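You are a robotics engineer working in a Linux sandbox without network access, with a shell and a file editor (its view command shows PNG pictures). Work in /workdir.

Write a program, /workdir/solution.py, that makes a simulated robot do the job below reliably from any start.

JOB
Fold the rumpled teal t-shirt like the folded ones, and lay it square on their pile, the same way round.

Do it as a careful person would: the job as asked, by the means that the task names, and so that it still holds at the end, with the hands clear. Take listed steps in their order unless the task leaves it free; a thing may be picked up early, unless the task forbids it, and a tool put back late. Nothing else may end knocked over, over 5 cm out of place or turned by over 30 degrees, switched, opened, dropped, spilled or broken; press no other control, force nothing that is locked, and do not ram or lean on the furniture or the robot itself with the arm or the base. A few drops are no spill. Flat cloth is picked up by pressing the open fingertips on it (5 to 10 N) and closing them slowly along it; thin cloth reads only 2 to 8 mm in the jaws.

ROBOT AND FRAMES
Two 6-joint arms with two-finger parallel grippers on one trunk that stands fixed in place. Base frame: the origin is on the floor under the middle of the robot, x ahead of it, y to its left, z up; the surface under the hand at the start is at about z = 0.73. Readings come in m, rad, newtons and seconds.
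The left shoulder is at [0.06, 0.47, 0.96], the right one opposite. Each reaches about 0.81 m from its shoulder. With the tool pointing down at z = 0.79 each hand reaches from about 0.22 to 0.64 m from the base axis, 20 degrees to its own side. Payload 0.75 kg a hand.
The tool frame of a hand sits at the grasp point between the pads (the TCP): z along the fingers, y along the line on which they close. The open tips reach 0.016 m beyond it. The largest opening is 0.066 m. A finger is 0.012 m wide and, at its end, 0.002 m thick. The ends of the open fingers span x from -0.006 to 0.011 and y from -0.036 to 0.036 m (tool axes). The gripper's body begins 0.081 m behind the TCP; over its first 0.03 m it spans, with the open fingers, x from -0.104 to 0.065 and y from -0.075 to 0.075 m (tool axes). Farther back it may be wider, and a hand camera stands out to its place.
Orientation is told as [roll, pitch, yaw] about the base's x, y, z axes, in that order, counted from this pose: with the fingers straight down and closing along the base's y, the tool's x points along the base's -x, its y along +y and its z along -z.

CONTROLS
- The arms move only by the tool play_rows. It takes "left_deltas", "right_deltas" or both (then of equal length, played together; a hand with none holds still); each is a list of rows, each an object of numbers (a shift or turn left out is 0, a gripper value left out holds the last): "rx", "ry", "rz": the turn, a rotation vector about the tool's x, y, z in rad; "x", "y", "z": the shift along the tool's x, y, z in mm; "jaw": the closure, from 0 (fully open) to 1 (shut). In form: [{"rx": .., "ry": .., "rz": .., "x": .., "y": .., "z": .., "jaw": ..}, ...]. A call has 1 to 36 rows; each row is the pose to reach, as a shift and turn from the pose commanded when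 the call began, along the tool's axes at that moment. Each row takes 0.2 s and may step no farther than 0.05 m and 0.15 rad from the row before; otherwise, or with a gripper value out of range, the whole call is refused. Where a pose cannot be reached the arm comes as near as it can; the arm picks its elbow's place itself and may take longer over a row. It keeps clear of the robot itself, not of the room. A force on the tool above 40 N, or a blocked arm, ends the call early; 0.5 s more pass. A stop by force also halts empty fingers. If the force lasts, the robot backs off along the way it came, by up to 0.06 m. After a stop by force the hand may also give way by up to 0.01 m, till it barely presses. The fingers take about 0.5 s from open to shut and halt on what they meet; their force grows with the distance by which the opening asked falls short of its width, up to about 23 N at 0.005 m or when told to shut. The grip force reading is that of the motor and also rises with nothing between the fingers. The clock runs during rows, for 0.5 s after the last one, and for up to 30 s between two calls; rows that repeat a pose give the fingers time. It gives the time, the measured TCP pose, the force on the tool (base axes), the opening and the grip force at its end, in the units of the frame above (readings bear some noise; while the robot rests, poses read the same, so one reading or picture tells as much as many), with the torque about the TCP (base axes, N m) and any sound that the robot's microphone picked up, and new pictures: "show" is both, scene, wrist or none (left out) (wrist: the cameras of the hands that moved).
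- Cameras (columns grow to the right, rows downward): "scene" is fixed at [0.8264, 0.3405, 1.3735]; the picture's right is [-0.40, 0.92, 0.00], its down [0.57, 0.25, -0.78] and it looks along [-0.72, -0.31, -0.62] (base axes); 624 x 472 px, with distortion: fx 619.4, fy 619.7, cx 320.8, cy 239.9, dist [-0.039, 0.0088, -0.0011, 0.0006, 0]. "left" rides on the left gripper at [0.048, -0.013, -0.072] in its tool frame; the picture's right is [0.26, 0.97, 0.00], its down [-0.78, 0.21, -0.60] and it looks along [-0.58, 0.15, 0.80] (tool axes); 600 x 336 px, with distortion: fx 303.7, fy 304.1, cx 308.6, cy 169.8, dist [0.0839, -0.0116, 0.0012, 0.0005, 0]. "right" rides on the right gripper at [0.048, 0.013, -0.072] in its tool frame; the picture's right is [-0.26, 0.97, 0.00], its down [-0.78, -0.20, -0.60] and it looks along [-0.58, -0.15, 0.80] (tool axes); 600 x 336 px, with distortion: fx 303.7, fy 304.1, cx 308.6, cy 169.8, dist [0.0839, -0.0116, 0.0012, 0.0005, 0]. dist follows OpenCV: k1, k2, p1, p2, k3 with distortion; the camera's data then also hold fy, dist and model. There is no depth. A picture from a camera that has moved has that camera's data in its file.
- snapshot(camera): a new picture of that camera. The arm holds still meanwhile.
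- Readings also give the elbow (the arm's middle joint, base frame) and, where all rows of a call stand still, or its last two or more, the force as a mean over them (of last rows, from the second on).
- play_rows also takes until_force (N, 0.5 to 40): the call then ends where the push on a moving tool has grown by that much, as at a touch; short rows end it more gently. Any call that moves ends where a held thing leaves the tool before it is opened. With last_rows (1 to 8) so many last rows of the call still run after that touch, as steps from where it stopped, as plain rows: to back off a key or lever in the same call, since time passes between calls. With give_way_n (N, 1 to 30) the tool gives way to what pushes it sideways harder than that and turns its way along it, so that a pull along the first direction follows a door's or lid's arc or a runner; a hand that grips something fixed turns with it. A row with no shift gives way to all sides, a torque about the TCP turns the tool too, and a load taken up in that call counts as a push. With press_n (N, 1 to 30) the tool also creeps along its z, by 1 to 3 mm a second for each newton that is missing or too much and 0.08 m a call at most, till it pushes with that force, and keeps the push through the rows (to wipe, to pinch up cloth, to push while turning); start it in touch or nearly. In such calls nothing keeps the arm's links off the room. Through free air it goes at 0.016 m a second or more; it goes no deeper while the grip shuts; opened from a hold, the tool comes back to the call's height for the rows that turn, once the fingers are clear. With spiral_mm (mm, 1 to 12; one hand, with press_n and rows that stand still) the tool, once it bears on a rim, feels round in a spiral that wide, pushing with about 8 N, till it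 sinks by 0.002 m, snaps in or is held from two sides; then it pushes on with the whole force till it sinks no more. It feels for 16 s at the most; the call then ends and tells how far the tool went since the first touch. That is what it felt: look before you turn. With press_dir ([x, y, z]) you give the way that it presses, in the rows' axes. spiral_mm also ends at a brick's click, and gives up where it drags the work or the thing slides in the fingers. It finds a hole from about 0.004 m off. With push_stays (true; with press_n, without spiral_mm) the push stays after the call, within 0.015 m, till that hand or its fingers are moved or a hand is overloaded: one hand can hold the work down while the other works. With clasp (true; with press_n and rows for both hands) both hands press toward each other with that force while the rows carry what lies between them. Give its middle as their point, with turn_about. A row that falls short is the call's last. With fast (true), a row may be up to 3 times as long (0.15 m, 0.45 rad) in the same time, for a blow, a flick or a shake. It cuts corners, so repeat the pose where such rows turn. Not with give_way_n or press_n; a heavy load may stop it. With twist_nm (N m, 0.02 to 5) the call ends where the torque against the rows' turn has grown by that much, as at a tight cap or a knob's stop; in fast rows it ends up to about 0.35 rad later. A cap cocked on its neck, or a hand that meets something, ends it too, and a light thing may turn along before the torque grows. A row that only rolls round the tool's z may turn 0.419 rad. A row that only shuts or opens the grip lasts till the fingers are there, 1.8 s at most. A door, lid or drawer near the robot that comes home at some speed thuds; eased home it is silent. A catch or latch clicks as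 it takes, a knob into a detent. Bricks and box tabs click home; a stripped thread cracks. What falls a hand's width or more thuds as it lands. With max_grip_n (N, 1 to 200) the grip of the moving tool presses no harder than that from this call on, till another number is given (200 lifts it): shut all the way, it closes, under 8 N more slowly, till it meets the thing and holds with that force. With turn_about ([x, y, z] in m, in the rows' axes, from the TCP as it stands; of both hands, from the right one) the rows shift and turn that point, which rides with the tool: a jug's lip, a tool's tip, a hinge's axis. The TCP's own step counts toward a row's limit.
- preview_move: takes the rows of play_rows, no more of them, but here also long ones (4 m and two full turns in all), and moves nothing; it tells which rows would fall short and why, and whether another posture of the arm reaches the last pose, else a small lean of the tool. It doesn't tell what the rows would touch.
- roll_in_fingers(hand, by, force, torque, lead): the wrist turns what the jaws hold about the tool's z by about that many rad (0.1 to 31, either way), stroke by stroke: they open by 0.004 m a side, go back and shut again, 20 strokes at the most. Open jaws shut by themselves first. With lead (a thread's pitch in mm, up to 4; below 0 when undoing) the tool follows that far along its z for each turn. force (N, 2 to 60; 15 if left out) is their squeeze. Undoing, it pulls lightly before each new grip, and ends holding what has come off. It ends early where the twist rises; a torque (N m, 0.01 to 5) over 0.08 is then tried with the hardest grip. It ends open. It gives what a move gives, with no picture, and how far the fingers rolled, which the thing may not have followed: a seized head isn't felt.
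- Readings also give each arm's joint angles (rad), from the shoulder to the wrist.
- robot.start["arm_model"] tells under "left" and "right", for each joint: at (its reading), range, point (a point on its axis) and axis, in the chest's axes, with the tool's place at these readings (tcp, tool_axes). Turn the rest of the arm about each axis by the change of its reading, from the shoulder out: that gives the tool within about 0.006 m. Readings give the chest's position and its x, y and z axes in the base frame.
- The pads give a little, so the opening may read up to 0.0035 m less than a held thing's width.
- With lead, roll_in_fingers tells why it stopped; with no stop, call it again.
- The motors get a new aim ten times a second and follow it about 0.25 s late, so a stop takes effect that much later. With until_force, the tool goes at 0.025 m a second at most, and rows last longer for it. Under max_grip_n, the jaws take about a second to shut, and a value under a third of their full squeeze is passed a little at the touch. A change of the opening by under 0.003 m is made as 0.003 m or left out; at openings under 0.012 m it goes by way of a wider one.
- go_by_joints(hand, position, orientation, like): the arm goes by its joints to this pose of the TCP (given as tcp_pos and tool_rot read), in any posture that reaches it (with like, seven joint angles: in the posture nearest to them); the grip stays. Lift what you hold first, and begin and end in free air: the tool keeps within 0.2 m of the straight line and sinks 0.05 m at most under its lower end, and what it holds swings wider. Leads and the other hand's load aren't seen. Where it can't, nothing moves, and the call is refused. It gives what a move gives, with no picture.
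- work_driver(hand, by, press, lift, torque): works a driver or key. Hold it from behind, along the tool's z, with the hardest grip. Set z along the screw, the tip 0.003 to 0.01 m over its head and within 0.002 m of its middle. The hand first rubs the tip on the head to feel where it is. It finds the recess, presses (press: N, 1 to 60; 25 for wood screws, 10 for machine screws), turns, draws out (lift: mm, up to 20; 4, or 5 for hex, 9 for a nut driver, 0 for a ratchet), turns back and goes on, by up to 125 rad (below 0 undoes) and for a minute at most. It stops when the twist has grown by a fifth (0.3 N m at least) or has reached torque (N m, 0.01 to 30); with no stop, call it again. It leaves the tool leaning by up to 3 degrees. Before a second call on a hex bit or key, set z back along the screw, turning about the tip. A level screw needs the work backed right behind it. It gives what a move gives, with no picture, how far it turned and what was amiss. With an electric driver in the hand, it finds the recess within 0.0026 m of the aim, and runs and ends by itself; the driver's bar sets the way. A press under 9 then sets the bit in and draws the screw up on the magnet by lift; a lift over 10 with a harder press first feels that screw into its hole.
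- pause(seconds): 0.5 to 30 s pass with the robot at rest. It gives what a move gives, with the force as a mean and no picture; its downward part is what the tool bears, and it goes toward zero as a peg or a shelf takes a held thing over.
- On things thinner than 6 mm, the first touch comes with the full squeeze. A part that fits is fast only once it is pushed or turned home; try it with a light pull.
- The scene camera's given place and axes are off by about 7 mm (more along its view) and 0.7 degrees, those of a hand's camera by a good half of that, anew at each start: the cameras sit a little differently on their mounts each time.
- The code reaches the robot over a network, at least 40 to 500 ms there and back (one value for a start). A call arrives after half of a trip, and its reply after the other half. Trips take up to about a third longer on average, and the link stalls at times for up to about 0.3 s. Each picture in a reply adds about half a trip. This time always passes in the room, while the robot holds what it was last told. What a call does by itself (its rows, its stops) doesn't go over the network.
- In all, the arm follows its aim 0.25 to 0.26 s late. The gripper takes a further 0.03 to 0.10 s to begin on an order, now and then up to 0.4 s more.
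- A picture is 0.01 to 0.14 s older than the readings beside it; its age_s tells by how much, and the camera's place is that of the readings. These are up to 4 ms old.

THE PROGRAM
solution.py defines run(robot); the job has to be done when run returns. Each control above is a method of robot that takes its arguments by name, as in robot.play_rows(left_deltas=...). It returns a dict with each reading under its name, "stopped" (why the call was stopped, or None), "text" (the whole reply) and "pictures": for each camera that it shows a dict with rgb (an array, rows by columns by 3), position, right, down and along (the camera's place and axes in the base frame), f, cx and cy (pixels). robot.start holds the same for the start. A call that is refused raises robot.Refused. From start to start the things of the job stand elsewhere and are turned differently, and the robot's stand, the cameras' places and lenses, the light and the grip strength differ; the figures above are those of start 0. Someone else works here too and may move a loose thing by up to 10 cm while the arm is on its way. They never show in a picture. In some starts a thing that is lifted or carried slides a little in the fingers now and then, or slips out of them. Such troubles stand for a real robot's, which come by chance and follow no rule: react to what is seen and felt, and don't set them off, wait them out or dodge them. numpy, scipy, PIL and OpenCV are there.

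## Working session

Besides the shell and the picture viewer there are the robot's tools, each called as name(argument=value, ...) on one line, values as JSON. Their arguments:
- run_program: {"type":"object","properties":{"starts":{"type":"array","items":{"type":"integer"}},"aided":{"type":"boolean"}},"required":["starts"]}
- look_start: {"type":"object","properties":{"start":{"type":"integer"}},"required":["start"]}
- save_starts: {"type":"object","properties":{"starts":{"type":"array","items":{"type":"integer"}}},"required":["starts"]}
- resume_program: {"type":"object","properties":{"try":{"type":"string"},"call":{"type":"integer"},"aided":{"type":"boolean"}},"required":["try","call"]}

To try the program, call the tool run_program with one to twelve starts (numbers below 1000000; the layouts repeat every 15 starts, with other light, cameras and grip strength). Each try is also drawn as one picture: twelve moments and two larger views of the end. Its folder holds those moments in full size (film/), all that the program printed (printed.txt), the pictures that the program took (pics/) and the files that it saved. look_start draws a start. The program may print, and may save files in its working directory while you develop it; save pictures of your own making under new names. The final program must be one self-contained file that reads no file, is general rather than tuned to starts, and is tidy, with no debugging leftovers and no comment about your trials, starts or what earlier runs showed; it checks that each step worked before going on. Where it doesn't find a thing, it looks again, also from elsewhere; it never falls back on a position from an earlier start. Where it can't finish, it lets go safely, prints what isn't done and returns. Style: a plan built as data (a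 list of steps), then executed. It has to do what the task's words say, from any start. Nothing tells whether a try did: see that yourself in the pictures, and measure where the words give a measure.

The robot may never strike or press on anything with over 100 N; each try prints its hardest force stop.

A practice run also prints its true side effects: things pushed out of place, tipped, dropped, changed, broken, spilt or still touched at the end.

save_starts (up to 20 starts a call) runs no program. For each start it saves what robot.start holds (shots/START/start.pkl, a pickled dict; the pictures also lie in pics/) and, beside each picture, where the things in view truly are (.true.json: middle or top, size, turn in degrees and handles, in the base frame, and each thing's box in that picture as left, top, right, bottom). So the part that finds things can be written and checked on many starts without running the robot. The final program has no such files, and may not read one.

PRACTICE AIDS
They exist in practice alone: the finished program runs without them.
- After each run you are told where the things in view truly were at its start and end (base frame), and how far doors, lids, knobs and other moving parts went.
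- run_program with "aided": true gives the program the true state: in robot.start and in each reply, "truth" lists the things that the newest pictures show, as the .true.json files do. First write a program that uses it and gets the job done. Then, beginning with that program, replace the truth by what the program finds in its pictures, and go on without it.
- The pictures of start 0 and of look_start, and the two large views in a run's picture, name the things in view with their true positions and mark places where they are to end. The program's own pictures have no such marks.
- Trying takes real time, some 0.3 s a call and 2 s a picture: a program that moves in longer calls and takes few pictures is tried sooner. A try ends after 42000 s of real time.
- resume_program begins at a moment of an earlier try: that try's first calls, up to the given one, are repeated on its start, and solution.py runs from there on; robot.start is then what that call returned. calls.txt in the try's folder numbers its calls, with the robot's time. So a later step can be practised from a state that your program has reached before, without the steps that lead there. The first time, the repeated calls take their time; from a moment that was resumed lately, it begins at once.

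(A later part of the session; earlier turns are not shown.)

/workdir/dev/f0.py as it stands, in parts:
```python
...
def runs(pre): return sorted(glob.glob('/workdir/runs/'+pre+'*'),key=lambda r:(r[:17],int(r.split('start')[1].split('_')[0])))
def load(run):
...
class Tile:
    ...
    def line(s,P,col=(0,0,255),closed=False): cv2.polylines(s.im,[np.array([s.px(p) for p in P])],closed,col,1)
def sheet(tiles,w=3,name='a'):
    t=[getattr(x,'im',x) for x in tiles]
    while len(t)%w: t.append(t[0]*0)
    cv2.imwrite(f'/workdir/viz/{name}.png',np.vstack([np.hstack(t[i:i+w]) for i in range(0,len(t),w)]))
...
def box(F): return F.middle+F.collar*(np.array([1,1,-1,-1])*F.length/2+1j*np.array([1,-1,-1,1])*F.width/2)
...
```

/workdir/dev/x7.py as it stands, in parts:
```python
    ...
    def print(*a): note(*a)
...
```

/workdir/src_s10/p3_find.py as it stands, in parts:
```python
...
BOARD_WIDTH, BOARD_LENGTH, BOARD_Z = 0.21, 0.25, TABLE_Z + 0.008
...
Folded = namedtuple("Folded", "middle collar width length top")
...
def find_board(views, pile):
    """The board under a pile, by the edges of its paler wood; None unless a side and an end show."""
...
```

View /workdir/viz/a.png

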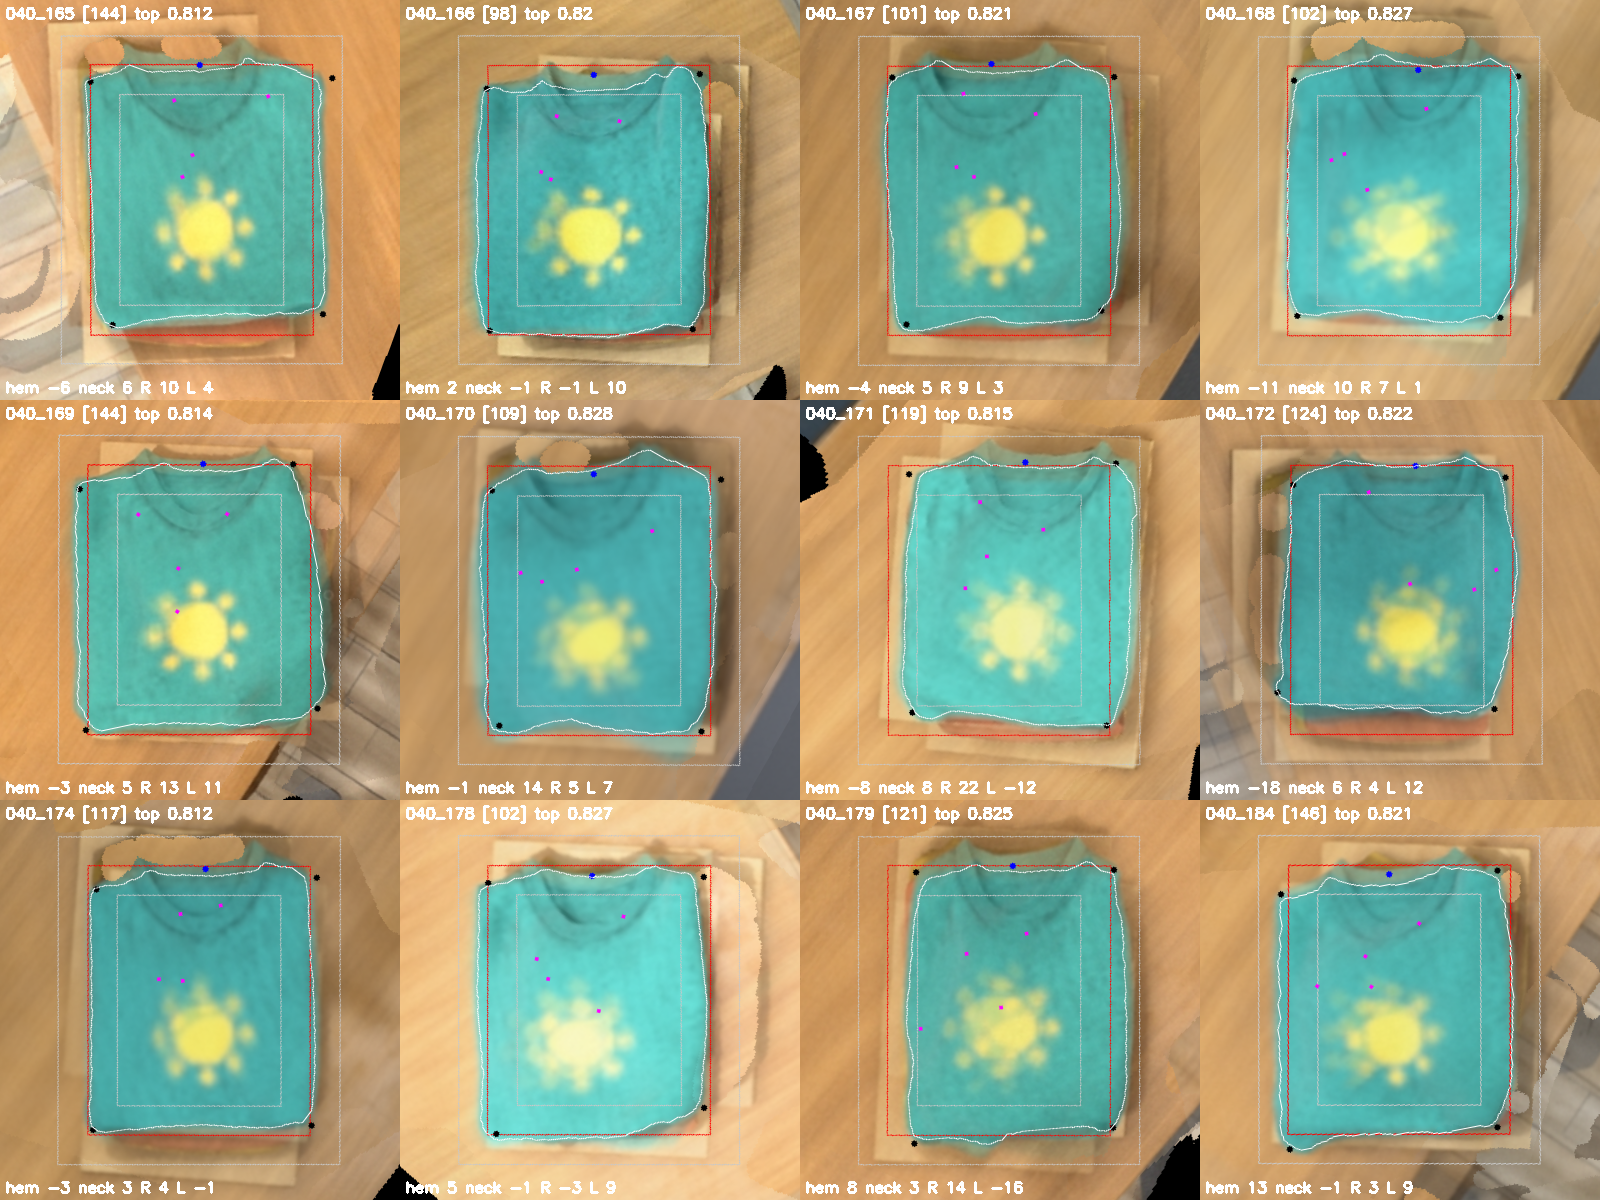

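```bash
cd /workdir; cat dev/g1.sh; cat dev/g1.py; cat dev/f0.py; cat dev/wrap.py | head -90
```

```text
cd /workdir
(OUT=a python dev/g1.py $1 $2 $3 $4 > /tmp/a.txt 2>&1 &  OUT=b python dev/g1.py $5 $6 $7 $8 > /tmp/b.txt 2>&1; wait); cat /tmp/a.txt /tmp/b.txt | grep -v "^   BAD" | cut -c1-600; python -c "
import cv2,numpy as np
cv2.imwrite('/workdir/viz/a.png',np.vstack([cv2.imread('/workdir/viz/a.png'),cv2.imread('/workdir/viz/b.png')]))"
# synthetic pipeline through the planner
exec(open('/workdir/dev/f0.py').read())
sys.path.insert(0,'/workdir/dev'); from dry import Fake
def synth(poly,emblem=None,z=0.735):
    c=Cloth.__new__(Cloth); g=CLOTH_GRID; i=(np.array(poly)-g.low)/g.cell
    m=cv2.fillPoly(np.zeros(g.shape,np.uint8),[np.round(np.stack([i.imag,i.real],1)).astype(np.int32)],1)>0
    c.mask=m; c.area=m.sum()*4e-6; c.whole=True; c.middle=g.points[m].mean(); c.depth=g.depth(m); c.outline=evenly(g.place_of(outline_of(m))); c.emblem=emblem; c.z=z
    return c
Cloth.has_moved=lambda s,v:False
def shirt(hem,way,cut=0):
    h=np.array([cut+0.159j,0.29+0.159j,0.27+0.21j,0.34+0.24j,0.395+0.15j,0.43+0.055j,0.42])-cut
    return hem+way*np.r_[h,h.conj()[::-1]]
T=[]; FS=first_slide
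if os.environ.get('SL'): SLANTS=np.radians(eval(os.environ['SL']))
R=[r for r in runs('011') if len(sys.argv)<2 or r[-3:] in sys.argv[1:]]
for r in R:
    log,arms,views=load(r); S=state(r); V=views(4,5,6)
    f=Fake(globals(),log[0]); job=Job(f); job.table=S['table']; job.pile=job.home=Folded(*S['pile']); job.board=job.board_home=Folded(job.pile.middle+job.pile.collar*(0.005+0.005j),job.pile.collar,0.21,0.25,0.738); job.views_from(OVERVIEWS[-1:])
    for a in job.arms: a.walls=far_edges(job.table)
    job.cloth=Cloth(V,0.75); t0=time.time(); job.rim_reach; print('rim %.0fs '%(time.time()-t0),end='')
    t=Tile(V,0.52-0.08j,0.52,0.73,380,r[-3:]); t.line(ROOM_GRID.place_of(outline_of(job.room()>0)),(255,255,255),True)
    M=[]; P=job.pinch; CA=job.carry
    def perform(move,*a,**k): M.append(move); print('  %.1f+%.0f'%(move.effort,move.drawback),'(%.0fs)'%(time.time()-t0),end=''); P(move._replace(effort=0),*a,**k)
    def carry(*a,**k): CA(*a,**k); job.views_from(OVERVIEWS)
    job.pinch=perform; job.carry=carry; print(r[-3:],'eff %.1f'%job.pinch_effort(*job.cloth.tips(0.024),LOOSE),end='')
    def frame():
        h,p=M[-1].holds[-1],M[-1].holds[-2]; return h.middle,unit(p.middle-h.middle),h.line
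    def setf(hem,way,cut=0,col=(0,0,255)):
        p=shirt(hem,way,cut); job.cloth=synth(p,hem+way*(0.284-cut)); t.line(p,col,True); return Front(job.cloth,hem+way*(0.43-cut),way)
    if not job.is_at_hand():
        t0=time.time(); tips=job.cloth.tips(0.024); job.fetch(); a,b=M[-1].holds[0].middle,M[-1].holds[-1].middle; t.line([a,b],(0,255,255)); o=max(tips,key=lambda p:abs(p-a))
        if abs(o-b)>0.44: o=b+0.44*unit(o-b)
        job.cloth=synth([b,(o+b)/2+0.2j*(o-b),o,(o+b)/2-0.2j*(o-b)])
    t0=time.time(); job.shake_out(); m,a,l=frame(); t.line(m+a*np.array([0.22j,-0.22j,0.25-0.16j,0.25+0.16j]),(0,0,0),True)
    job.hem=m+a*np.array([0.25-0.159j,0.25+0.159j]); job.cloth.emblem=None
    t0=time.time(); job.lay_flat(); m,a,l=frame(); job.front=setf(m,a)
    t0=time.time(); job.halve(); m,a,l=frame(); job.half=setf(m-0.02*a,a,0.2,(0,255,0)); t.dot([flat(tip_of(x,M[-1].holds[-1])) for x in job.arms],(0,255,0))
    rnd=np.random.default_rng(1); SL=job.slide; last=[None]
    def slide(sl,mv):
        e=sl.board
        last[0]=e._replace(middle=e.middle+0.004*complex(*rnd.normal(size=2)),collar=e.collar*np.exp(0.04j*rnd.normal())); t.line(mv.holds,(255,0,255) if job.on_pile else (255,255,0))
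        print(' [%s%.0f%s %.2f,%.2f %.0f]'%('PD'[sl.touch is DRAG]+next(iter(mv.poses[0])).name[0],mv.effort,'*'*len(job.shunned),e.middle.real,e.middle.imag,np.degrees(np.angle(e.collar))),end=''); job.shunned.clear(); SL(sl,mv)
    def measure(near):
        if last[0]: job.pile,job.board=carried(job.pile,job.board,last[0]),last[0]
        job.views_from(OVERVIEWS[-1:])
    NS=job.next_slide
    def ns(goal,gain=0,cloth=()):
        if gain: print(' <%.0f %.2f,%.2f %.0f>'%(gain,goal.middle.real,goal.middle.imag,np.degrees(np.angle(goal.collar))),end='')
        return NS(goal,gain,cloth)
    job.next_slide=ns
    job.slide=slide; job.measure_pile=measure; print('\n    ',end='')
    job.draw_pile(); st=job.pile; t.line(box(st),(0,128,255),True); t.line([st.middle,st.middle+0.1*st.collar],(0,128,255))
    print(' clear %.3f'%beyond(st,job.cloth.outline).min(),end='')
    t0=time.time(); job.stack()
    for arm,col in zip(job.arms,((255,0,0),(0,0,255))): t.dot([flat(tip_of(arm,M[-1].holds[k])) for k in (0,-1)],col)
    h=M[-1].holds[-1]; side=int(np.sign(((h.middle-st.middle)/st.collar).imag)); job.loose=-side
    job.cloth=synth(shirt(st.middle+st.collar*(-0.116+0.038j*side),st.collar,0.2),st.middle+st.collar*(-0.03+0.038j*side)); job.on_pile=True; t0=time.time(); job.tuck(); job.cloth=synth(box(st._replace(width=0.185,length=0.22)),st.middle+st.collar*-0.03); job.package=job.cloth.folded(st.collar*np.exp(0.01j))._replace(collar=st.collar*np.exp(0.1j)); job.stack()
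    print('\n    ',end=''); job.return_pile(); print(' home',job.is_pile_home(),'%.3f'%abs(job.board.middle-job.board_home.middle),end=''); print('  bad',f.bad,'t',round(f.t),'mem',__import__('resource').getrusage(0).ru_maxrss//1024,flush=True); T.append(t)
sheet(T,4,os.environ.get('OUT','a'))
import sys,pickle,time,glob,os
exec(''.join(open(f).read() for f in sorted(glob.glob('/workdir/src/p*.py'))))
np.set_printoptions(precision=3,suppress=True,linewidth=170)
MEAN=[np.mean([pickle.load(open(f,'rb'))[k] for f in glob.glob('/workdir/dev/err_*.pkl')],0)*(np.arange(17)<11) for k in (0,1)]
def runs(pre): return sorted(glob.glob('/workdir/runs/'+pre+'*'),key=lambda r:(r[:17],int(r.split('start')[1].split('_')[0])))
def load(run):
    log=pickle.load(open(run+'/log.pkl','rb')) if os.path.exists(run+'/log.pkl') else [pickle.load(open(f,'rb')) for f in sorted(glob.glob(run+'/log/*.pkl'))]; arms=[Arm('left',1),Arm('right',-1)]
    f=f"/workdir/dev/err_{run.split('start')[1].split('_')[0]}.pkl"; E=pickle.load(open(f,'rb')) if os.path.exists(f) else MEAN
    for a,e in zip(arms,E): a.errors=e.copy()
    if os.path.exists(run+'/state.pkl'):
        S=pickle.load(open(run+'/state.pkl','rb'))
        for a,e,f in zip(arms,S['errors'],S['fingers']): a.errors=e; a.fingers=f
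    def views(*idx):
        out=[]
        for i in idx:
            o=log[i]
            for a in arms:
                if a.name in (o.get('pictures') or {}):
                    j=i
                    while a.name+'_tcp_pos' not in log[j]: j-=1
                    a.take_reading(log[j]); v=View(a,o['pictures'][a.name]); v.r,v.g,v.b=np.moveaxis(v.rgb,-1,0); out.append(v)
        return out
    return log,arms,views
class Tile:
    def __init__(s,views,c,half,z=0.735,n=500,label=''):
        for v in views: v.r,v.g,v.b=np.moveaxis(v.rgb,-1,0)
        s.g=Grid(c-half*(1+1j),c+half*(1+1j),2*half/n); s.n=n
        s.im=np.ascontiguousarray(np.stack(mosaic(views,s.g,z,'b','g','r')[:3],-1)[:n,:n][::-1,::-1].astype(np.uint8)); s.text(label)
    def text(s,t,row=0): cv2.putText(s.im,t,(5,18+18*row),0,0.55,(255,255,255),2)
    def px(s,p): i=(p-s.g.low)/s.g.cell; return (int(round(s.n-1-i.imag)),int(round(s.n-1-i.real)))
    def dot(s,p,col=(0,0,255),r=3):
        for q in np.atleast_1d(p): cv2.circle(s.im,s.px(q),r,col,-1)
    def line(s,P,col=(0,0,255),closed=False): cv2.polylines(s.im,[np.array([s.px(p) for p in P])],closed,col,1)
def sheet(tiles,w=3,name='a'):
    t=[getattr(x,'im',x) for x in tiles]
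    while len(t)%w: t.append(t[0]*0)
    cv2.imwrite(f'/workdir/viz/{name}.png',np.vstack([np.hstack(t[i:i+w]) for i in range(0,len(t),w)]))
def teal(o):
    t=[t for t in o.get('truth',[]) if 'teal' in t['name']]; return t[0] if t else None
def box(F): return F.middle+F.collar*(np.array([1,1,-1,-1])*F.length/2+1j*np.array([1,-1,-1,1])*F.width/2)
def state(run): return pickle.load(open(run+'/state.pkl','rb'))


# ==== development wrapper
import os, pickle, time, builtins
np.set_printoptions(precision=3, suppress=True, linewidth=160)
START = int(os.getcwd().split('start')[-1].split('_')[0]) if 'start' in os.getcwd() else 0
T0 = time.time()
def trace(*a):
    with open('trace.txt', 'a') as f: builtins.print(*a, file=f)
class Logged:
    def __init__(s, robot):
        s.r, s.start, s.Refused, s.log, s.tag, s.arms = robot, robot.start, robot.Refused, [dict(robot.start, tag='start')], '', ()
    def play_rows(s, **k):
        o = s.r.play_rows(**k); n = len(k.get('left_deltas') or k.get('right_deltas'))
        s.log.append(dict(o, tag=s.tag, goal={a.name: tuple(a.goal) for a in s.arms}))
        extra = [f'{k}:{v}' for k, v in o.items() if not any(k.endswith(e) for e in ('_tcp_pos','_tool_rot','_force',' force','_moment','_width',' angles','_elbow','z of','position','axes','truth','pictures','text','time_s','goal','tag')) and v is not None]
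        trace(f"[{len(s.log)-1}] {s.tag} n={n} t={o.get('time_s')} real={time.time()-T0:.0f}", *[f"{a.name[0]}:{a.goal.position} e={(np.array(o[a.name+'_tcp_pos'])-a.command.position)*1000} F={o[a.name+'_ft_force']} w={o[a.name+'_gripper_width']}" for a in s.arms if a.name+'_deltas' in k], *extra, *[x for x in o.get('pictures') or {}])
        return o
    def go_by_joints(s, **k):
        o = s.r.go_by_joints(**k); s.log.append(dict(o, tag=s.tag)); h = k['hand']
        trace(f"[{len(s.log)-1}] joints t={o.get('time_s')} e={(np.array(o[h+'_tcp_pos'])-k['position'])*1000}")
        return o
def save(job, robot):
    os.makedirs('log', exist_ok=True)
    for k, o in enumerate(robot.log):
        if not os.path.exists(f'log/{k:04d}.pkl'):
            pickle.dump(o, open(f'log/{k:04d}.pkl', 'wb')); o.pop('pictures', None) if k else None
    pickle.dump(dict(errors=[a.errors for a in job.arms], fingers=[a.fingers for a in job.arms], table=job.table, pile=job.pile and tuple(job.pile), home=job.home and tuple(job.home)), open('state.pkl', 'wb'))
import glob, traceback
def begin(robot):
    robot = Logged(robot); job = Job(robot); robot.arms = job.arms
    return robot, job
def restore(job):
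    old = sorted(glob.glob(f'/workdir/runs/*_start{START}/state.pkl'))
    if not old: return False
    S = pickle.load(open(old[0], 'rb')); job.table = S['table']; job.pile = job.home = Folded(*S.get('home', S['pile'])); job.board = job.board_home = Folded(job.pile.middle + job.pile.collar * (0.005 + 0.005j), job.pile.collar, 0.21, 0.25, 0.738)
    for a, e, f in zip(job.arms, S['errors'], S['fingers']): a.errors, a.fingers, a.walls = e, f, far_edges(job.table); a.stay()
    return True
def seen(job):
    c, f, p = job.cloth, job.front, job.package
    s = f'A {c.area:.3f}' + ('' if c.whole else ' part') + (' hem' if job.hem is not None else '')
    for n, f in (('flat', f), ('half', job.half)):
        if f: s += f' {n} L {f.length:.3f} hw {f.half_width(1):.3f} {f.half_width(-1):.3f} bow {f.bow:.3f} emb {((c.emblem-f.neck)/f.way).imag:.3f} over {((f.cloth.outline-f.neck)/f.way).real.max():.3f}'
    if p: s += f' pkg {p.width:.3f}x{p.length:.3f} out {beyond(p, c.outline).max():.3f}'
    if p and job.on_pile: s += f' off {np.round((p.middle-job.pile.middle)/job.pile.collar, 3)} {np.angle(p.collar/job.pile.collar):.2f}'
    return s
def note(*a):
    trace('##', *a)
    with open('notes.txt', 'a') as f: builtins.print(*a, file=f)
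def rigid(robot):
    tr = {x['name']: x for o in robot.log for x in o.get('truth', [])}
    return ' '.join(f"{k.split()[-2 if 'shirt' in k else -1][0]}{tr[k]['centre'][:2]}{tr[k]['yaw']:.0f}" for k in ('linen board', 'folded orange t-shirt') if k in tr)
def teal_truth(robot):
    for o in robot.log[::-1]:
        for t in o.get('truth', []):
            if 'teal' in t['name']: return {k: t[k] for k in ('centre', 'corners', 'top_z', 'neck') if k in t}
```

```bash
cd /workdir; cat src/p3_find.py
```

```text
# ---------------------------------------------------------------- finding things

ROOM_GRID = Grid(0.05 - 0.9j, 1.2 + 0.7j, 0.004)
CLOTH_GRID = Grid(0.08 - 0.7j, 1.0 + 0.6j, 0.002)
CLOTH_Z = TABLE_Z + 0.005

# The small t-shirt as it lies flat.
HEM_WIDTH, SHIRT_LENGTH, NECK_TO_PRINT, NECK_DEPTH, SHOULDER_DROP = 0.318, 0.43, 0.146, 0.052, 0.02

# The board under the pile.
BOARD_WIDTH, BOARD_LENGTH, BOARD_Z = 0.21, 0.25, TABLE_Z + 0.008

# A folded shirt, or the board under it: its middle, the direction of its collar, its size and the height of its top.
Folded = namedtuple("Folded", "middle collar width length top")


def some(folded, index):
    """Picks from a Folded that holds many places at once."""
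    return folded._replace(middle=np.ravel(folded.middle)[index], collar=np.ravel(folded.collar)[index])


def carried(folded, before, after):
    """Where one thing comes to lie when it moves along with another."""
    slant = after.collar / before.collar
    return folded._replace(middle=after.middle + slant * (folded.middle - before.middle), collar=slant * folded.collar)


def corners_of(folded):
    return folded.middle + folded.collar * (np.array([1, 1, -1, -1]) * folded.length
                                            + np.array([1j, -1j, -1j, 1j]) * folded.width) / 2


def beyond(folded, points):
    """How far these points lie outside a folded shirt's box."""
    local = (points - folded.middle) / folded.collar
    return np.maximum(np.abs(local.real) - folded.length / 2, np.abs(local.imag) - folded.width / 2)


def mosaic(views, grid, z, *kinds):
    """Blend of the views' layers on a plane, the nearest and steepest counting most; and the views per cell."""
    total, weights, count = 0, 0, 0
    for view in views:
        seen, *layers = view.chart(grid, z, *(getattr(view, kind) for kind in kinds))
        weight = seen * (0.002 / view.footprint(grid.points)) ** 3
        total, weights, count = total + weight * np.array(layers), weights + weight, count + seen
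    return (*(total / (weights + 1e-9)), count)


def find_table(views):
    """How far each cell of ROOM_GRID lies inside the table's edge.

    The table is where the views' grain agrees, and the wood of the same colour that adjoins it.
    """
    textures = np.array([grain(view)[0] for view in views])
    pairs = np.abs(textures).sum(0) ** 2 - (textures ** 2).sum(0)
    agreement = blur(textures.sum(0) ** 2 - (textures ** 2).sum(0), 6) / (blur(pairs, 6) + 1)
    sure = morph(GRAIN_GRID.sample(np.pad(agreement[2:-2, 2:-2], 2), ROOM_GRID.points) > 0.65, cv2.MORPH_OPEN, 6)
    sure = filled(outline_of(morph(sure, cv2.MORPH_ERODE, 3)), ROOM_GRID.shape)
    if sure.sum() * ROOM_GRID.cell ** 2 < 0.06:
        return None
    wood, blueness, count = mosaic(views, ROOM_GRID, TABLE_Z, "wood", "blueness")
    alike = (wood > 0.7) & (count >= 2) & (blueness < np.median(blueness[sure & (wood > 0.7)]) + 0.11)
    _, patches = cv2.connectedComponents(morph(alike | sure, cv2.MORPH_OPEN, 6).astype(np.uint8))
    hull = cv2.convexHull(outline_of(patches == np.bincount(patches[sure]).argmax()))
    box = filled(cv2.boxPoints(cv2.minAreaRect(hull)).round().astype(np.int32)[:, None], ROOM_GRID.shape)
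    return ROOM_GRID.depth(filled(hull, ROOM_GRID.shape) | morph(box, cv2.MORPH_OPEN, 28))


def far_edges(table):
    """The edges of the table that face away from the robot."""
    corners = ROOM_GRID.place_of(cv2.boxPoints(cv2.minAreaRect(outline_of(table > 0)))[:, None])
    middles = (corners + np.roll(corners, 1)) / 2
    return [Wall(point, outward) for point, outward in zip(middles, unit(middles - corners.mean())) if outward.real > 0.3]


def spot_pile(views, table):
    """Roughly where the pile's top shirt lies."""
    orange, _ = mosaic(views, ROOM_GRID, TABLE_Z + 0.04, "orange")
    contour = outline_of(morph((orange > 0.5) & (table > -0.08), cv2.MORPH_OPEN, 6))
    if contour is None or cv2.contourArea(contour) * ROOM_GRID.cell ** 2 < 0.01:
        return None
    return ROOM_GRID.points[filled(contour, ROOM_GRID.shape)].mean()


def evenly(points):
    """An outline anticlockwise, smoothed, with a point every 2 mm."""
    if np.sum(points.conj() * np.roll(points, -1)).imag < 0:
        points = points[::-1]
    points = sum(np.roll(points, k) for k in (-1, 0, 1)) / 3
    arc = np.r_[0, np.cumsum(np.abs(np.roll(points, -1) - points))]
    return np.interp(np.arange(0, arc[-1], 0.002), arc, np.r_[points, points[:1]])


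def fit_rectangle(points):
    """Middle, long direction, width and length of the box that most of an outline follows."""
    ways = np.exp(1j * np.radians(np.arange(0, 180, 0.5)))
    local = points * ways.conj()[:, None]
    low, high = (np.percentile([local.real, local.imag], share, axis=2) for share in (8, 92))
    size = high - low
    off = np.minimum(np.abs([local.real, local.imag] - low[..., None]), np.abs([local.real, local.imag] - high[..., None]))
    best = np.argmin(np.where(size[0] >= size[1], np.minimum(off.min(0) ** 2, 0.008 ** 2).sum(1), np.inf))
    return complex(*(low + high)[:, best] / 2) * ways[best], ways[best], size[1, best], size[0, best]


def find_pile(views, near, collar=None):
    """The pile's top shirt, from views that see it from different sides; `collar` is its rough way, if known."""
    grid = Grid(near - 0.22 - 0.22j, near + 0.22 + 0.22j, 0.002)

    def agreement(z):
        charts = [view.chart(grid, z, view.orange) for view in views]
        count, hits = sum(seen for seen, _ in charts), sum(seen * orange for seen, orange in charts)
        return ((hits > count - 0.5) & (count >= 2)).sum() / (((hits > 0.5) & (count >= 2)).sum() + 1)

    z = max(TABLE_Z + np.arange(0.01, 0.12, 0.002), key=agreement)
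    orange, shade, count = mosaic(views, grid, z, "orange", "shade")
    mask = morph(orange > 0.6, cv2.MORPH_OPEN, 2)
    contour = outline_of(mask)
    if contour is None or len(contour) < 200 or (grid.sample(count, grid.place_of(contour)) < 1).mean() > 0.03:
        return None
    outline = evenly(grid.place_of(contour))
    middle, way, width, length = fit_rectangle(outline)
    inside = morph(mask, cv2.MORPH_ERODE, 3)
    lines = np.abs(blur(shade, 0.8) - blur(shade, 2.5))
    local = (grid.points - middle) / way
    ends = [lines[inside & (np.abs(local.imag) < 0.06) & (np.abs(sign * local.real - length / 2 + 0.035) < 0.03)].mean()
            for sign in (1, -1)]
    if not (0.12 < width < length < 0.3 and (collar or max(ends) > 1.3 * min(ends))):
        return None
    way *= np.sign((way / collar).real if collar else ends[0] - ends[1])
    along = ((outline - middle) / way).real
    return Folded(middle + way * (along.max() - length / 2) / 2, way, width, along.max() + length / 2, z + 0.011)


def find_board(views, pile):
    """The board under a pile, by the edges of its paler wood; None unless a side and an end show."""
    grid = Grid(pile.middle - 0.24 - 0.24j, pile.middle + 0.24 + 0.24j, 0.002)
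    rises, count = 0, 0
    for view in views:
        seen, pale, cloth = view.chart(grid, BOARD_Z, view.shade + view.blueness, view.orange | view.teal)
        bare = morph(seen & (cloth < 0.5), cv2.MORPH_ERODE, 1)
        down, across = np.gradient(blur(pale, 0.8))
        rises, count = rises + bare * (down + 1j * across) / np.hypot(np.hypot(down, across), 0.04), count + bare
    rises = rises / (count + 0.5)
    corners = corners_of(Folded(0, 1, BOARD_WIDTH, BOARD_LENGTH, BOARD_Z))
    edges, inwards = np.linspace(corners, np.roll(corners, 1), 32)[1:-1], 1j * unit(np.roll(corners, 1) - corners)
    middles = Grid(pile.middle - 0.056 - 0.056j, pile.middle + 0.056 + 0.056j, 0.002).points.ravel()
    fits = []
    for collar in pile.collar * np.exp(1j * np.radians(np.arange(-20, 21))):
        support = (grid.sample(rises, middles[:, None, None] + collar * edges) / (collar * inwards)).real.mean(1)
        best = np.argmax(support.sum(1))
        fits.append((support[best], Folded(middles[best], collar, BOARD_WIDTH, BOARD_LENGTH, BOARD_Z)))
    support, board = max(fits, key=lambda fit: fit[0].sum())
    return board if min(support[::2].max(), support[1::2].max()) > 0.2 else None


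class Cloth:
    """The teal shirt as it lies: its outline, and the print if that shows."""

    def __init__(self, views, z=CLOTH_Z):
        grid, self.z = CLOTH_GRID, z
        teal, yellow, shade, count = mosaic(views, grid, z, "teal", "yellow", "shade")
        body = morph(teal > 0.7, cv2.MORPH_OPEN, 1)
        emblem = (yellow > 0.5) & morph(body, cv2.MORPH_CLOSE, 22)
        contour = outline_of(morph(body | emblem | (teal + yellow > 0.7) & morph(emblem, cv2.MORPH_DILATE, 2),
                                   cv2.MORPH_CLOSE, 1))
        self.mask = filled(contour, grid.shape)
        self.area = self.mask.sum() * grid.cell ** 2
        self.whole = self.area > 0.008 and (count[morph(self.mask, cv2.MORPH_DILATE, 3)] == 0).sum() < 25
        if self.area == 0:
            return
        self.middle = grid.points[self.mask].mean()
        self.depth = grid.depth(self.mask)
        self.outline = evenly(grid.place_of(contour))
        self.plain = plain = morph(self.mask & ~morph(emblem, cv2.MORPH_DILATE, 2), cv2.MORPH_ERODE, 2)
        self.creases = plain * (blur(shade * plain, 3) / (blur(plain, 3) + 1e-3)
                                - blur(shade * plain, 0.7) / (blur(plain, 0.7) + 1e-3))
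        disc = morph(morph(emblem, cv2.MORPH_CLOSE, 13) & (teal < 0.5) & self.mask, cv2.MORPH_OPEN, 8)
        self.emblem = grid.points[disc].mean() if disc.sum() * grid.cell ** 2 > 0.0012 else None

    def inside(self, points):
        return CLOTH_GRID.sample(self.depth, points)

    def has_moved(self, views):
        """Whether these views show bare table where the cloth lay."""
        wood, yellow, _ = mosaic(views, CLOTH_GRID, self.z, "wood", "yellow")
        return morph((wood > 0.8) & (yellow < 0.2) & (self.depth > 0.01) & self.plain, cv2.MORPH_OPEN, 3).sum() > 80

    def tips(self, inset):
        """Two points just inside the ends of the cloth's longest extent."""
        spans = np.abs(self.outline[:, None] - self.outline)
        cells = CLOTH_GRID.points[self.mask]
        return [tip + inset * unit(cells[np.abs(cells - tip) < 0.04].mean() - tip)
                for tip in self.outline[list(np.unravel_index(spans.argmax(), spans.shape))]]

    def nearest(self, point):
        """The spot well inside the cloth that is nearest to a point."""
        cells = CLOTH_GRID.points[self.depth > min(0.025, self.depth.max() / 2)]
        return cells[np.abs(cells - point).argmin()]

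    def corners(self, span=15):
        """Indices of the outline's outward corners, and the angles it turns by there."""
        line = self.outline
        bend = np.angle((np.roll(line, -span) - line) / (line - np.roll(line, span)))
        peak = np.max([np.roll(bend, k) for k in range(-span // 2, span // 2 + 1)], 0)
        found = np.flatnonzero((bend == peak) & (bend > 0.7))
        return found, bend[found]

    def hem(self):
        """The stretch of the outline, corner to corner, that is the hem; None if it does not show."""
        line, best = self.outline, (1.0, None)
        corners, _ = self.corners()
        for first in corners:
            for last in corners:
                edge = np.roll(line, -first)[:(last - first) % len(line) + 1]
                chord = edge[-1] - edge[0]
                if not -0.045 < abs(chord) - HEM_WIDTH < 0.03:
                    continue
                way = unit(chord)
                bow = np.abs(((edge - edge[0]) / way).imag).max()
                behind = edge[0] + chord * np.linspace(0.1, 0.9, 17)[:, None] + 1j * way * np.linspace(0.025, 0.12, 8)
                sides = [np.roll(line, -index)[step * 25] - line[index] for index, step in ((first, -1), (last, 1))]
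                skew = max(abs(np.angle(side / (1j * way))) for side in sides)
                stitches = CLOTH_GRID.sample(self.creases, edge[10:-10, None] + 1j * way * np.arange(0.012, 0.03, 0.001))
                doubt = (((abs(chord) - HEM_WIDTH) / 0.06) ** 2 + (bow / 0.04) ** 2 + (skew / 0.9) ** 2
                         + 5 * (self.inside(behind) < 0).mean() + 0.5 * (stitches.mean(0).max() < 0.008))
                if doubt < best[0]:
                    best = (doubt, edge)
        return best[1]

    def reach(self, points, way, limit=0.4):
        """How far the cloth goes on from each of these points in one direction."""
        steps = np.arange(0, limit, 0.001)
        outside = self.inside(np.asarray(points)[..., None] + np.asarray(way)[..., None] * steps) < 0
        return np.where(outside.any(-1), steps[outside.argmax(-1)], limit)

    def ends(self, way, offset, inset):
        """The points just inside the ends of a halved shirt, on a line beside its print, at which it has all layers."""
        start, depth = self.emblem + 1j * way * offset, self.reach(self.emblem, -way)
        below, above = self.reach(start, np.array([-way, way]))
        below = np.clip(below, depth - 0.01, depth + 0.01)
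        above = min(above, NECK_TO_PRINT - SHOULDER_DROP, SHIRT_LENGTH + 0.01 - NECK_TO_PRINT - depth - below)
        return start + way * np.array([inset - below, above - inset])

    def fold_ends(self, way, side, inset):
        """Two points just inside the fold on one side of the shirt, near its ends."""
        ends = self.ends(way, side * 0.06, inset + 0.004) - 0.04j * side * way
        return ends + 1j * side * way * (self.reach(ends + way * np.array([0.01, -0.02]), 1j * side * way) - 0.018)

    def folded(self, collar):
        """The shirt's box where it lies folded, given the rough way of its collar; else None."""
        middle, way, width, length = fit_rectangle(self.outline)
        if length > 0.3 or self.area < 0.8 * width * length:
            return None
        way = max((way * 1j ** k for k in range(4)), key=lambda way: (collar / way).real)
        local = (self.outline - middle) / way
        crest, neck = np.percentile(local.real, 8), local.real[np.abs(local.imag) < 0.07].max()
        right, left = np.percentile(local.imag, (8, 92))
        return Folded(middle + way * complex(crest + neck, right + left) / 2, way, left - right, neck - crest, self.z)

    def neck(self, way):
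        """The middle of the neck opening, from the collar's seam that curves roughly this way from the print."""
        rise, aside, tilt, curve = (part.ravel() for part in np.meshgrid(
            np.arange(-0.024, 0.017, 0.002), np.arange(-0.05, 0.0505, 0.002), np.linspace(-0.36, 0.36, 7), (13, 17, 21)))
        across, axis = np.linspace(-0.046, 0.046, 31)[:, None], way * np.exp(1j * tilt)
        lowest = self.emblem + way * (NECK_TO_PRINT - NECK_DEPTH + rise + 1j * aside)
        seam = np.clip(CLOTH_GRID.sample(self.creases, lowest + axis * (curve * across ** 2 + 1j * across)), -0.03, 0.06)
        best = np.argmax(seam.mean(0) - 3 * aside ** 2 - 0.03 * tilt ** 2)
        return lowest[best] + way * self.reach(lowest[best] + 1j * way * np.linspace(-0.065, 0.065, 27), way, 0.075).max()

    def front(self, length):
        """The shirt's frame where it lies face up, spread out and about so long, else None."""
        if self.emblem is None:
            return None
        ways = np.exp(1j * np.radians(np.arange(0, 360, 2.0)))[:, None]
        starts = self.emblem + 1j * ways * np.linspace(-0.05, 0.05, 11)
        above, below = self.reach(starts, ways), self.reach(starts, -ways)
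        misfit = np.abs(above - NECK_TO_PRINT).mean(1) + np.abs(below - length + NECK_TO_PRINT).mean(1) + 3 * below.std(1)
        if misfit.min() > 0.08:
            return None
        front = Front(self, self.neck(ways[misfit.argmin(), 0]), ways[misfit.argmin(), 0])
        widths = np.array([front.half_width(side) for side in (1, -1)])
        fits = -0.03 < front.length - length < 0.03 and front.bow < 0.015
        return front if fits and widths.min() > 0.135 and widths.max() < 0.195 and widths.sum() > 0.295 else None


class Front:
    """A shirt lying face up, whole or halved. Its frame has the lower edge at 0, x toward the neck and y to the left."""

    def __init__(self, cloth, neck, way):
        across = np.linspace(-0.1, 0.1, 21)
        for _ in range(3):
            depths = NECK_TO_PRINT + cloth.reach(neck + way * (1j * across - NECK_TO_PRINT), -way)
            slant, self.length = np.polyfit(across, depths, 1)
            way = way * unit(1 + 1j * slant)
        self.cloth, self.neck, self.way, self.bow = cloth, neck, way, np.abs(depths - self.length).max()

    def place(self, local):
        return self.neck + self.way * (local - self.length)

    def half_width(self, side):
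        """How far one side lies from the neck's line, just below the sleeve."""
        rows = self.length - np.linspace(0.185, 0.21, 6)
        return np.median(self.cloth.reach(self.place(np.maximum(rows, 0.02)), side * 1j * self.way))
```

```bash
cd /workdir; cat > dev/n1.py <<'E'
# find_board on all on-pile looks (after stack / after tuck) against truth
exec(open('/workdir/dev/f0.py').read())
import re
T=[]
for r in [r for p in sys.argv[1].split(',') for r in runs(p)]:
    log,arms,views=load(r); marks=[int(m[1]) for l in open(r+'/notes.txt') for m in [re.match(r'\s+\[(\d+)\] \d+min(.*(pkg|off).*)',l)] if m]
    s=r[14:17]+'_'+r[-3:]
    for i in marks[:3]:
        tr={x['name']:x for o in log[:i+1] for x in o.get('truth',[])}; O,B=tr['folded orange t-shirt'],tr['linen board']
        P=Folded(complex(*O['centre'][:2]),np.exp(1j*np.radians(O['yaw']+90)),0.189,0.229,0.78); Bt=Folded(complex(*B['centre'][:2]),np.exp(1j*np.radians(B['yaw']+90)),0.21,0.25,0.738)
        V=views(*range(i-2,i+1))[-3:]; b=find_board(V,P)
        s+=f'  [{i}] '+(f'{(b.middle-Bt.middle)/Bt.collar*1000:.0f} {np.degrees(np.angle(b.collar/Bt.collar)):.0f}' if b else 'None')
        if b and abs(b.middle-Bt.middle)>0.011:
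            t=Tile(V,P.middle,0.24,BOARD_Z,480,f'{r[-3:]} {i}'); t.line(box(Bt),(0,0,255),True); t.line(box(b),(255,0,0),True); T.append(t)
    print(s,flush=True)
if T: sheet(T[:8],4)
E
python dev/n1.py 040,039
```

```text
040_165  [134] 3-59j 1  [144] 0+3j 1  [182] -4+6j 0
040_166  [84] None  [98] 0+1j -0  [123] 1+0j 1
040_167  [91] -5+1j -0  [101] -4-0j -0  [140] 3+0j 1
040_168  [91] None  [102] 4-1j -0  [148] 2-7j -0
040_169  [134] None  [144] 1+0j 0  [192] 3+22j -1
040_170  [99] None  [109] -1+8j 1  [156] 9+0j 1
040_171  [109] 2-22j 1  [119] 2-8j -0  [182] -6-7j -1
040_172  [114] 1+4j -1  [124] 2+1j -1  [164] -4+3j -0
040_174  [107] None  [117] 0+2j 0  [163] 6-2j 1
040_178  [92] -2+5j 1  [102] -1+7j 1  [137] 4+5j 1
040_179  [110] None  [121] 2-6j -0  [167] -6-6j -0
040_184  [135] 1-7j 1  [146] 2+20j 0  [206] 4+2j 0
039_151  [114] -0+3j 0  [125] 1+2j 1  [138] -1+1j 0
039_153  [99] None  [110] 4-3j 0  [121] 3-3j -0
039_154  [112] 1+1j 0  [123] 1+2j 0  [134] -1+2j 0
039_155  [124] None  [134] 1+6j -0  [144] None
039_156
039_157  [121] 0+4j -1
039_158  [108] 1+2j 0  [118] 2-1j 0  [128] None
039_160  [91] 1-5j 1  [102] 1-5j 1  [114] -0-4j 1
039_161  [117] None  [128] 0-4j -1  [139] None
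039_162  [125] None  [136] 0-1j -0  [147] 1-0j -0
039_163  [100] -3+3j 0  [111] -1+3j 0  [122] -2-10j 1
039_164  [128] None  [138] -1-3j -1  [148] None
```

View /workdir/viz/a.png

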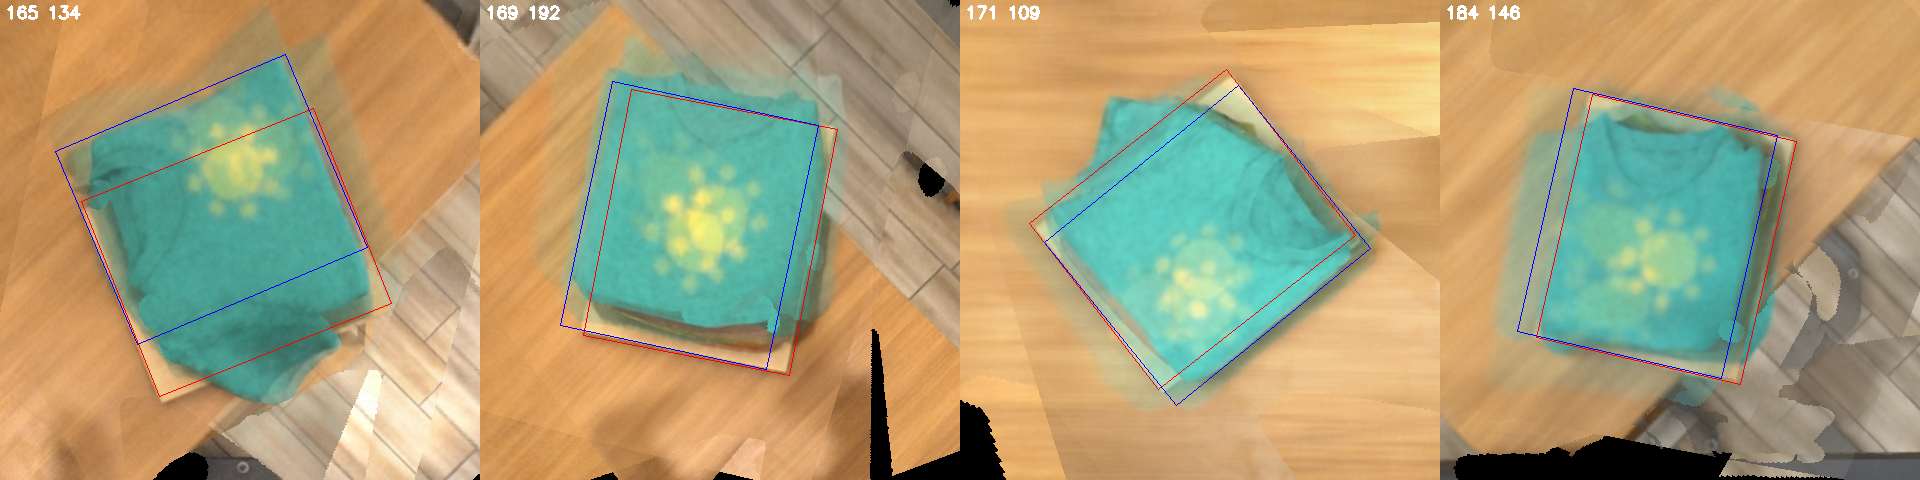

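```bash
cd /workdir; cat > dev/n2.py <<'E'
import glob,re,numpy as np
for r in sorted(glob.glob('/workdir/runs/03[0-9]*')+glob.glob('/workdir/runs/04*')):
    try: L=open(r+'/notes.txt').read().split('\n')
    except: continue
    last=None; out=[]; step=''
    for l in L:
        if l and l[0] not in ' {': step=l[:5]
        m=re.search(r'b\[(.*?), (.*?)\](-?\d+) o\[(.*?), (.*?)\](-?\d+)',l)
        if m:
            v=np.array([float(x) for x in m.groups()])
            if last is not None and step in('stack','tuck'):
                d=v-last; out.append(f'{step}:b{np.hypot(*d[:2])*1000:.0f}/{d[2]:.0f} o{np.hypot(*d[3:5])*1000:.0f}/{d[5]:.0f}')
            last=v
    big=[o for o in out if not re.search(r'b[012]/-?0 o[0123]/-?[01]$',o)]
    if out: print(r[14:],len(out),big)
E
python dev/n2.py
```

```text
039_start151 3 []
039_start153 4 ['stack:b0/0 o10/-4']
039_start154 4 ['tuck:b17/2 o20/2']
039_start155 3 []
039_start157 2 []
039_start158 3 []
039_start160 2 []
039_start161 3 []
039_start162 2 []
039_start163 3 []
039_start164 2 []
040_start165 2 []
040_start166 2 []
040_start167 2 []
040_start168 2 []
040_start169 2 []
040_start170 2 []
040_start171 2 []
040_start172 2 []
040_start174 2 []
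040_start178 2 []
040_start179 2 []
040_start184 2 []
```

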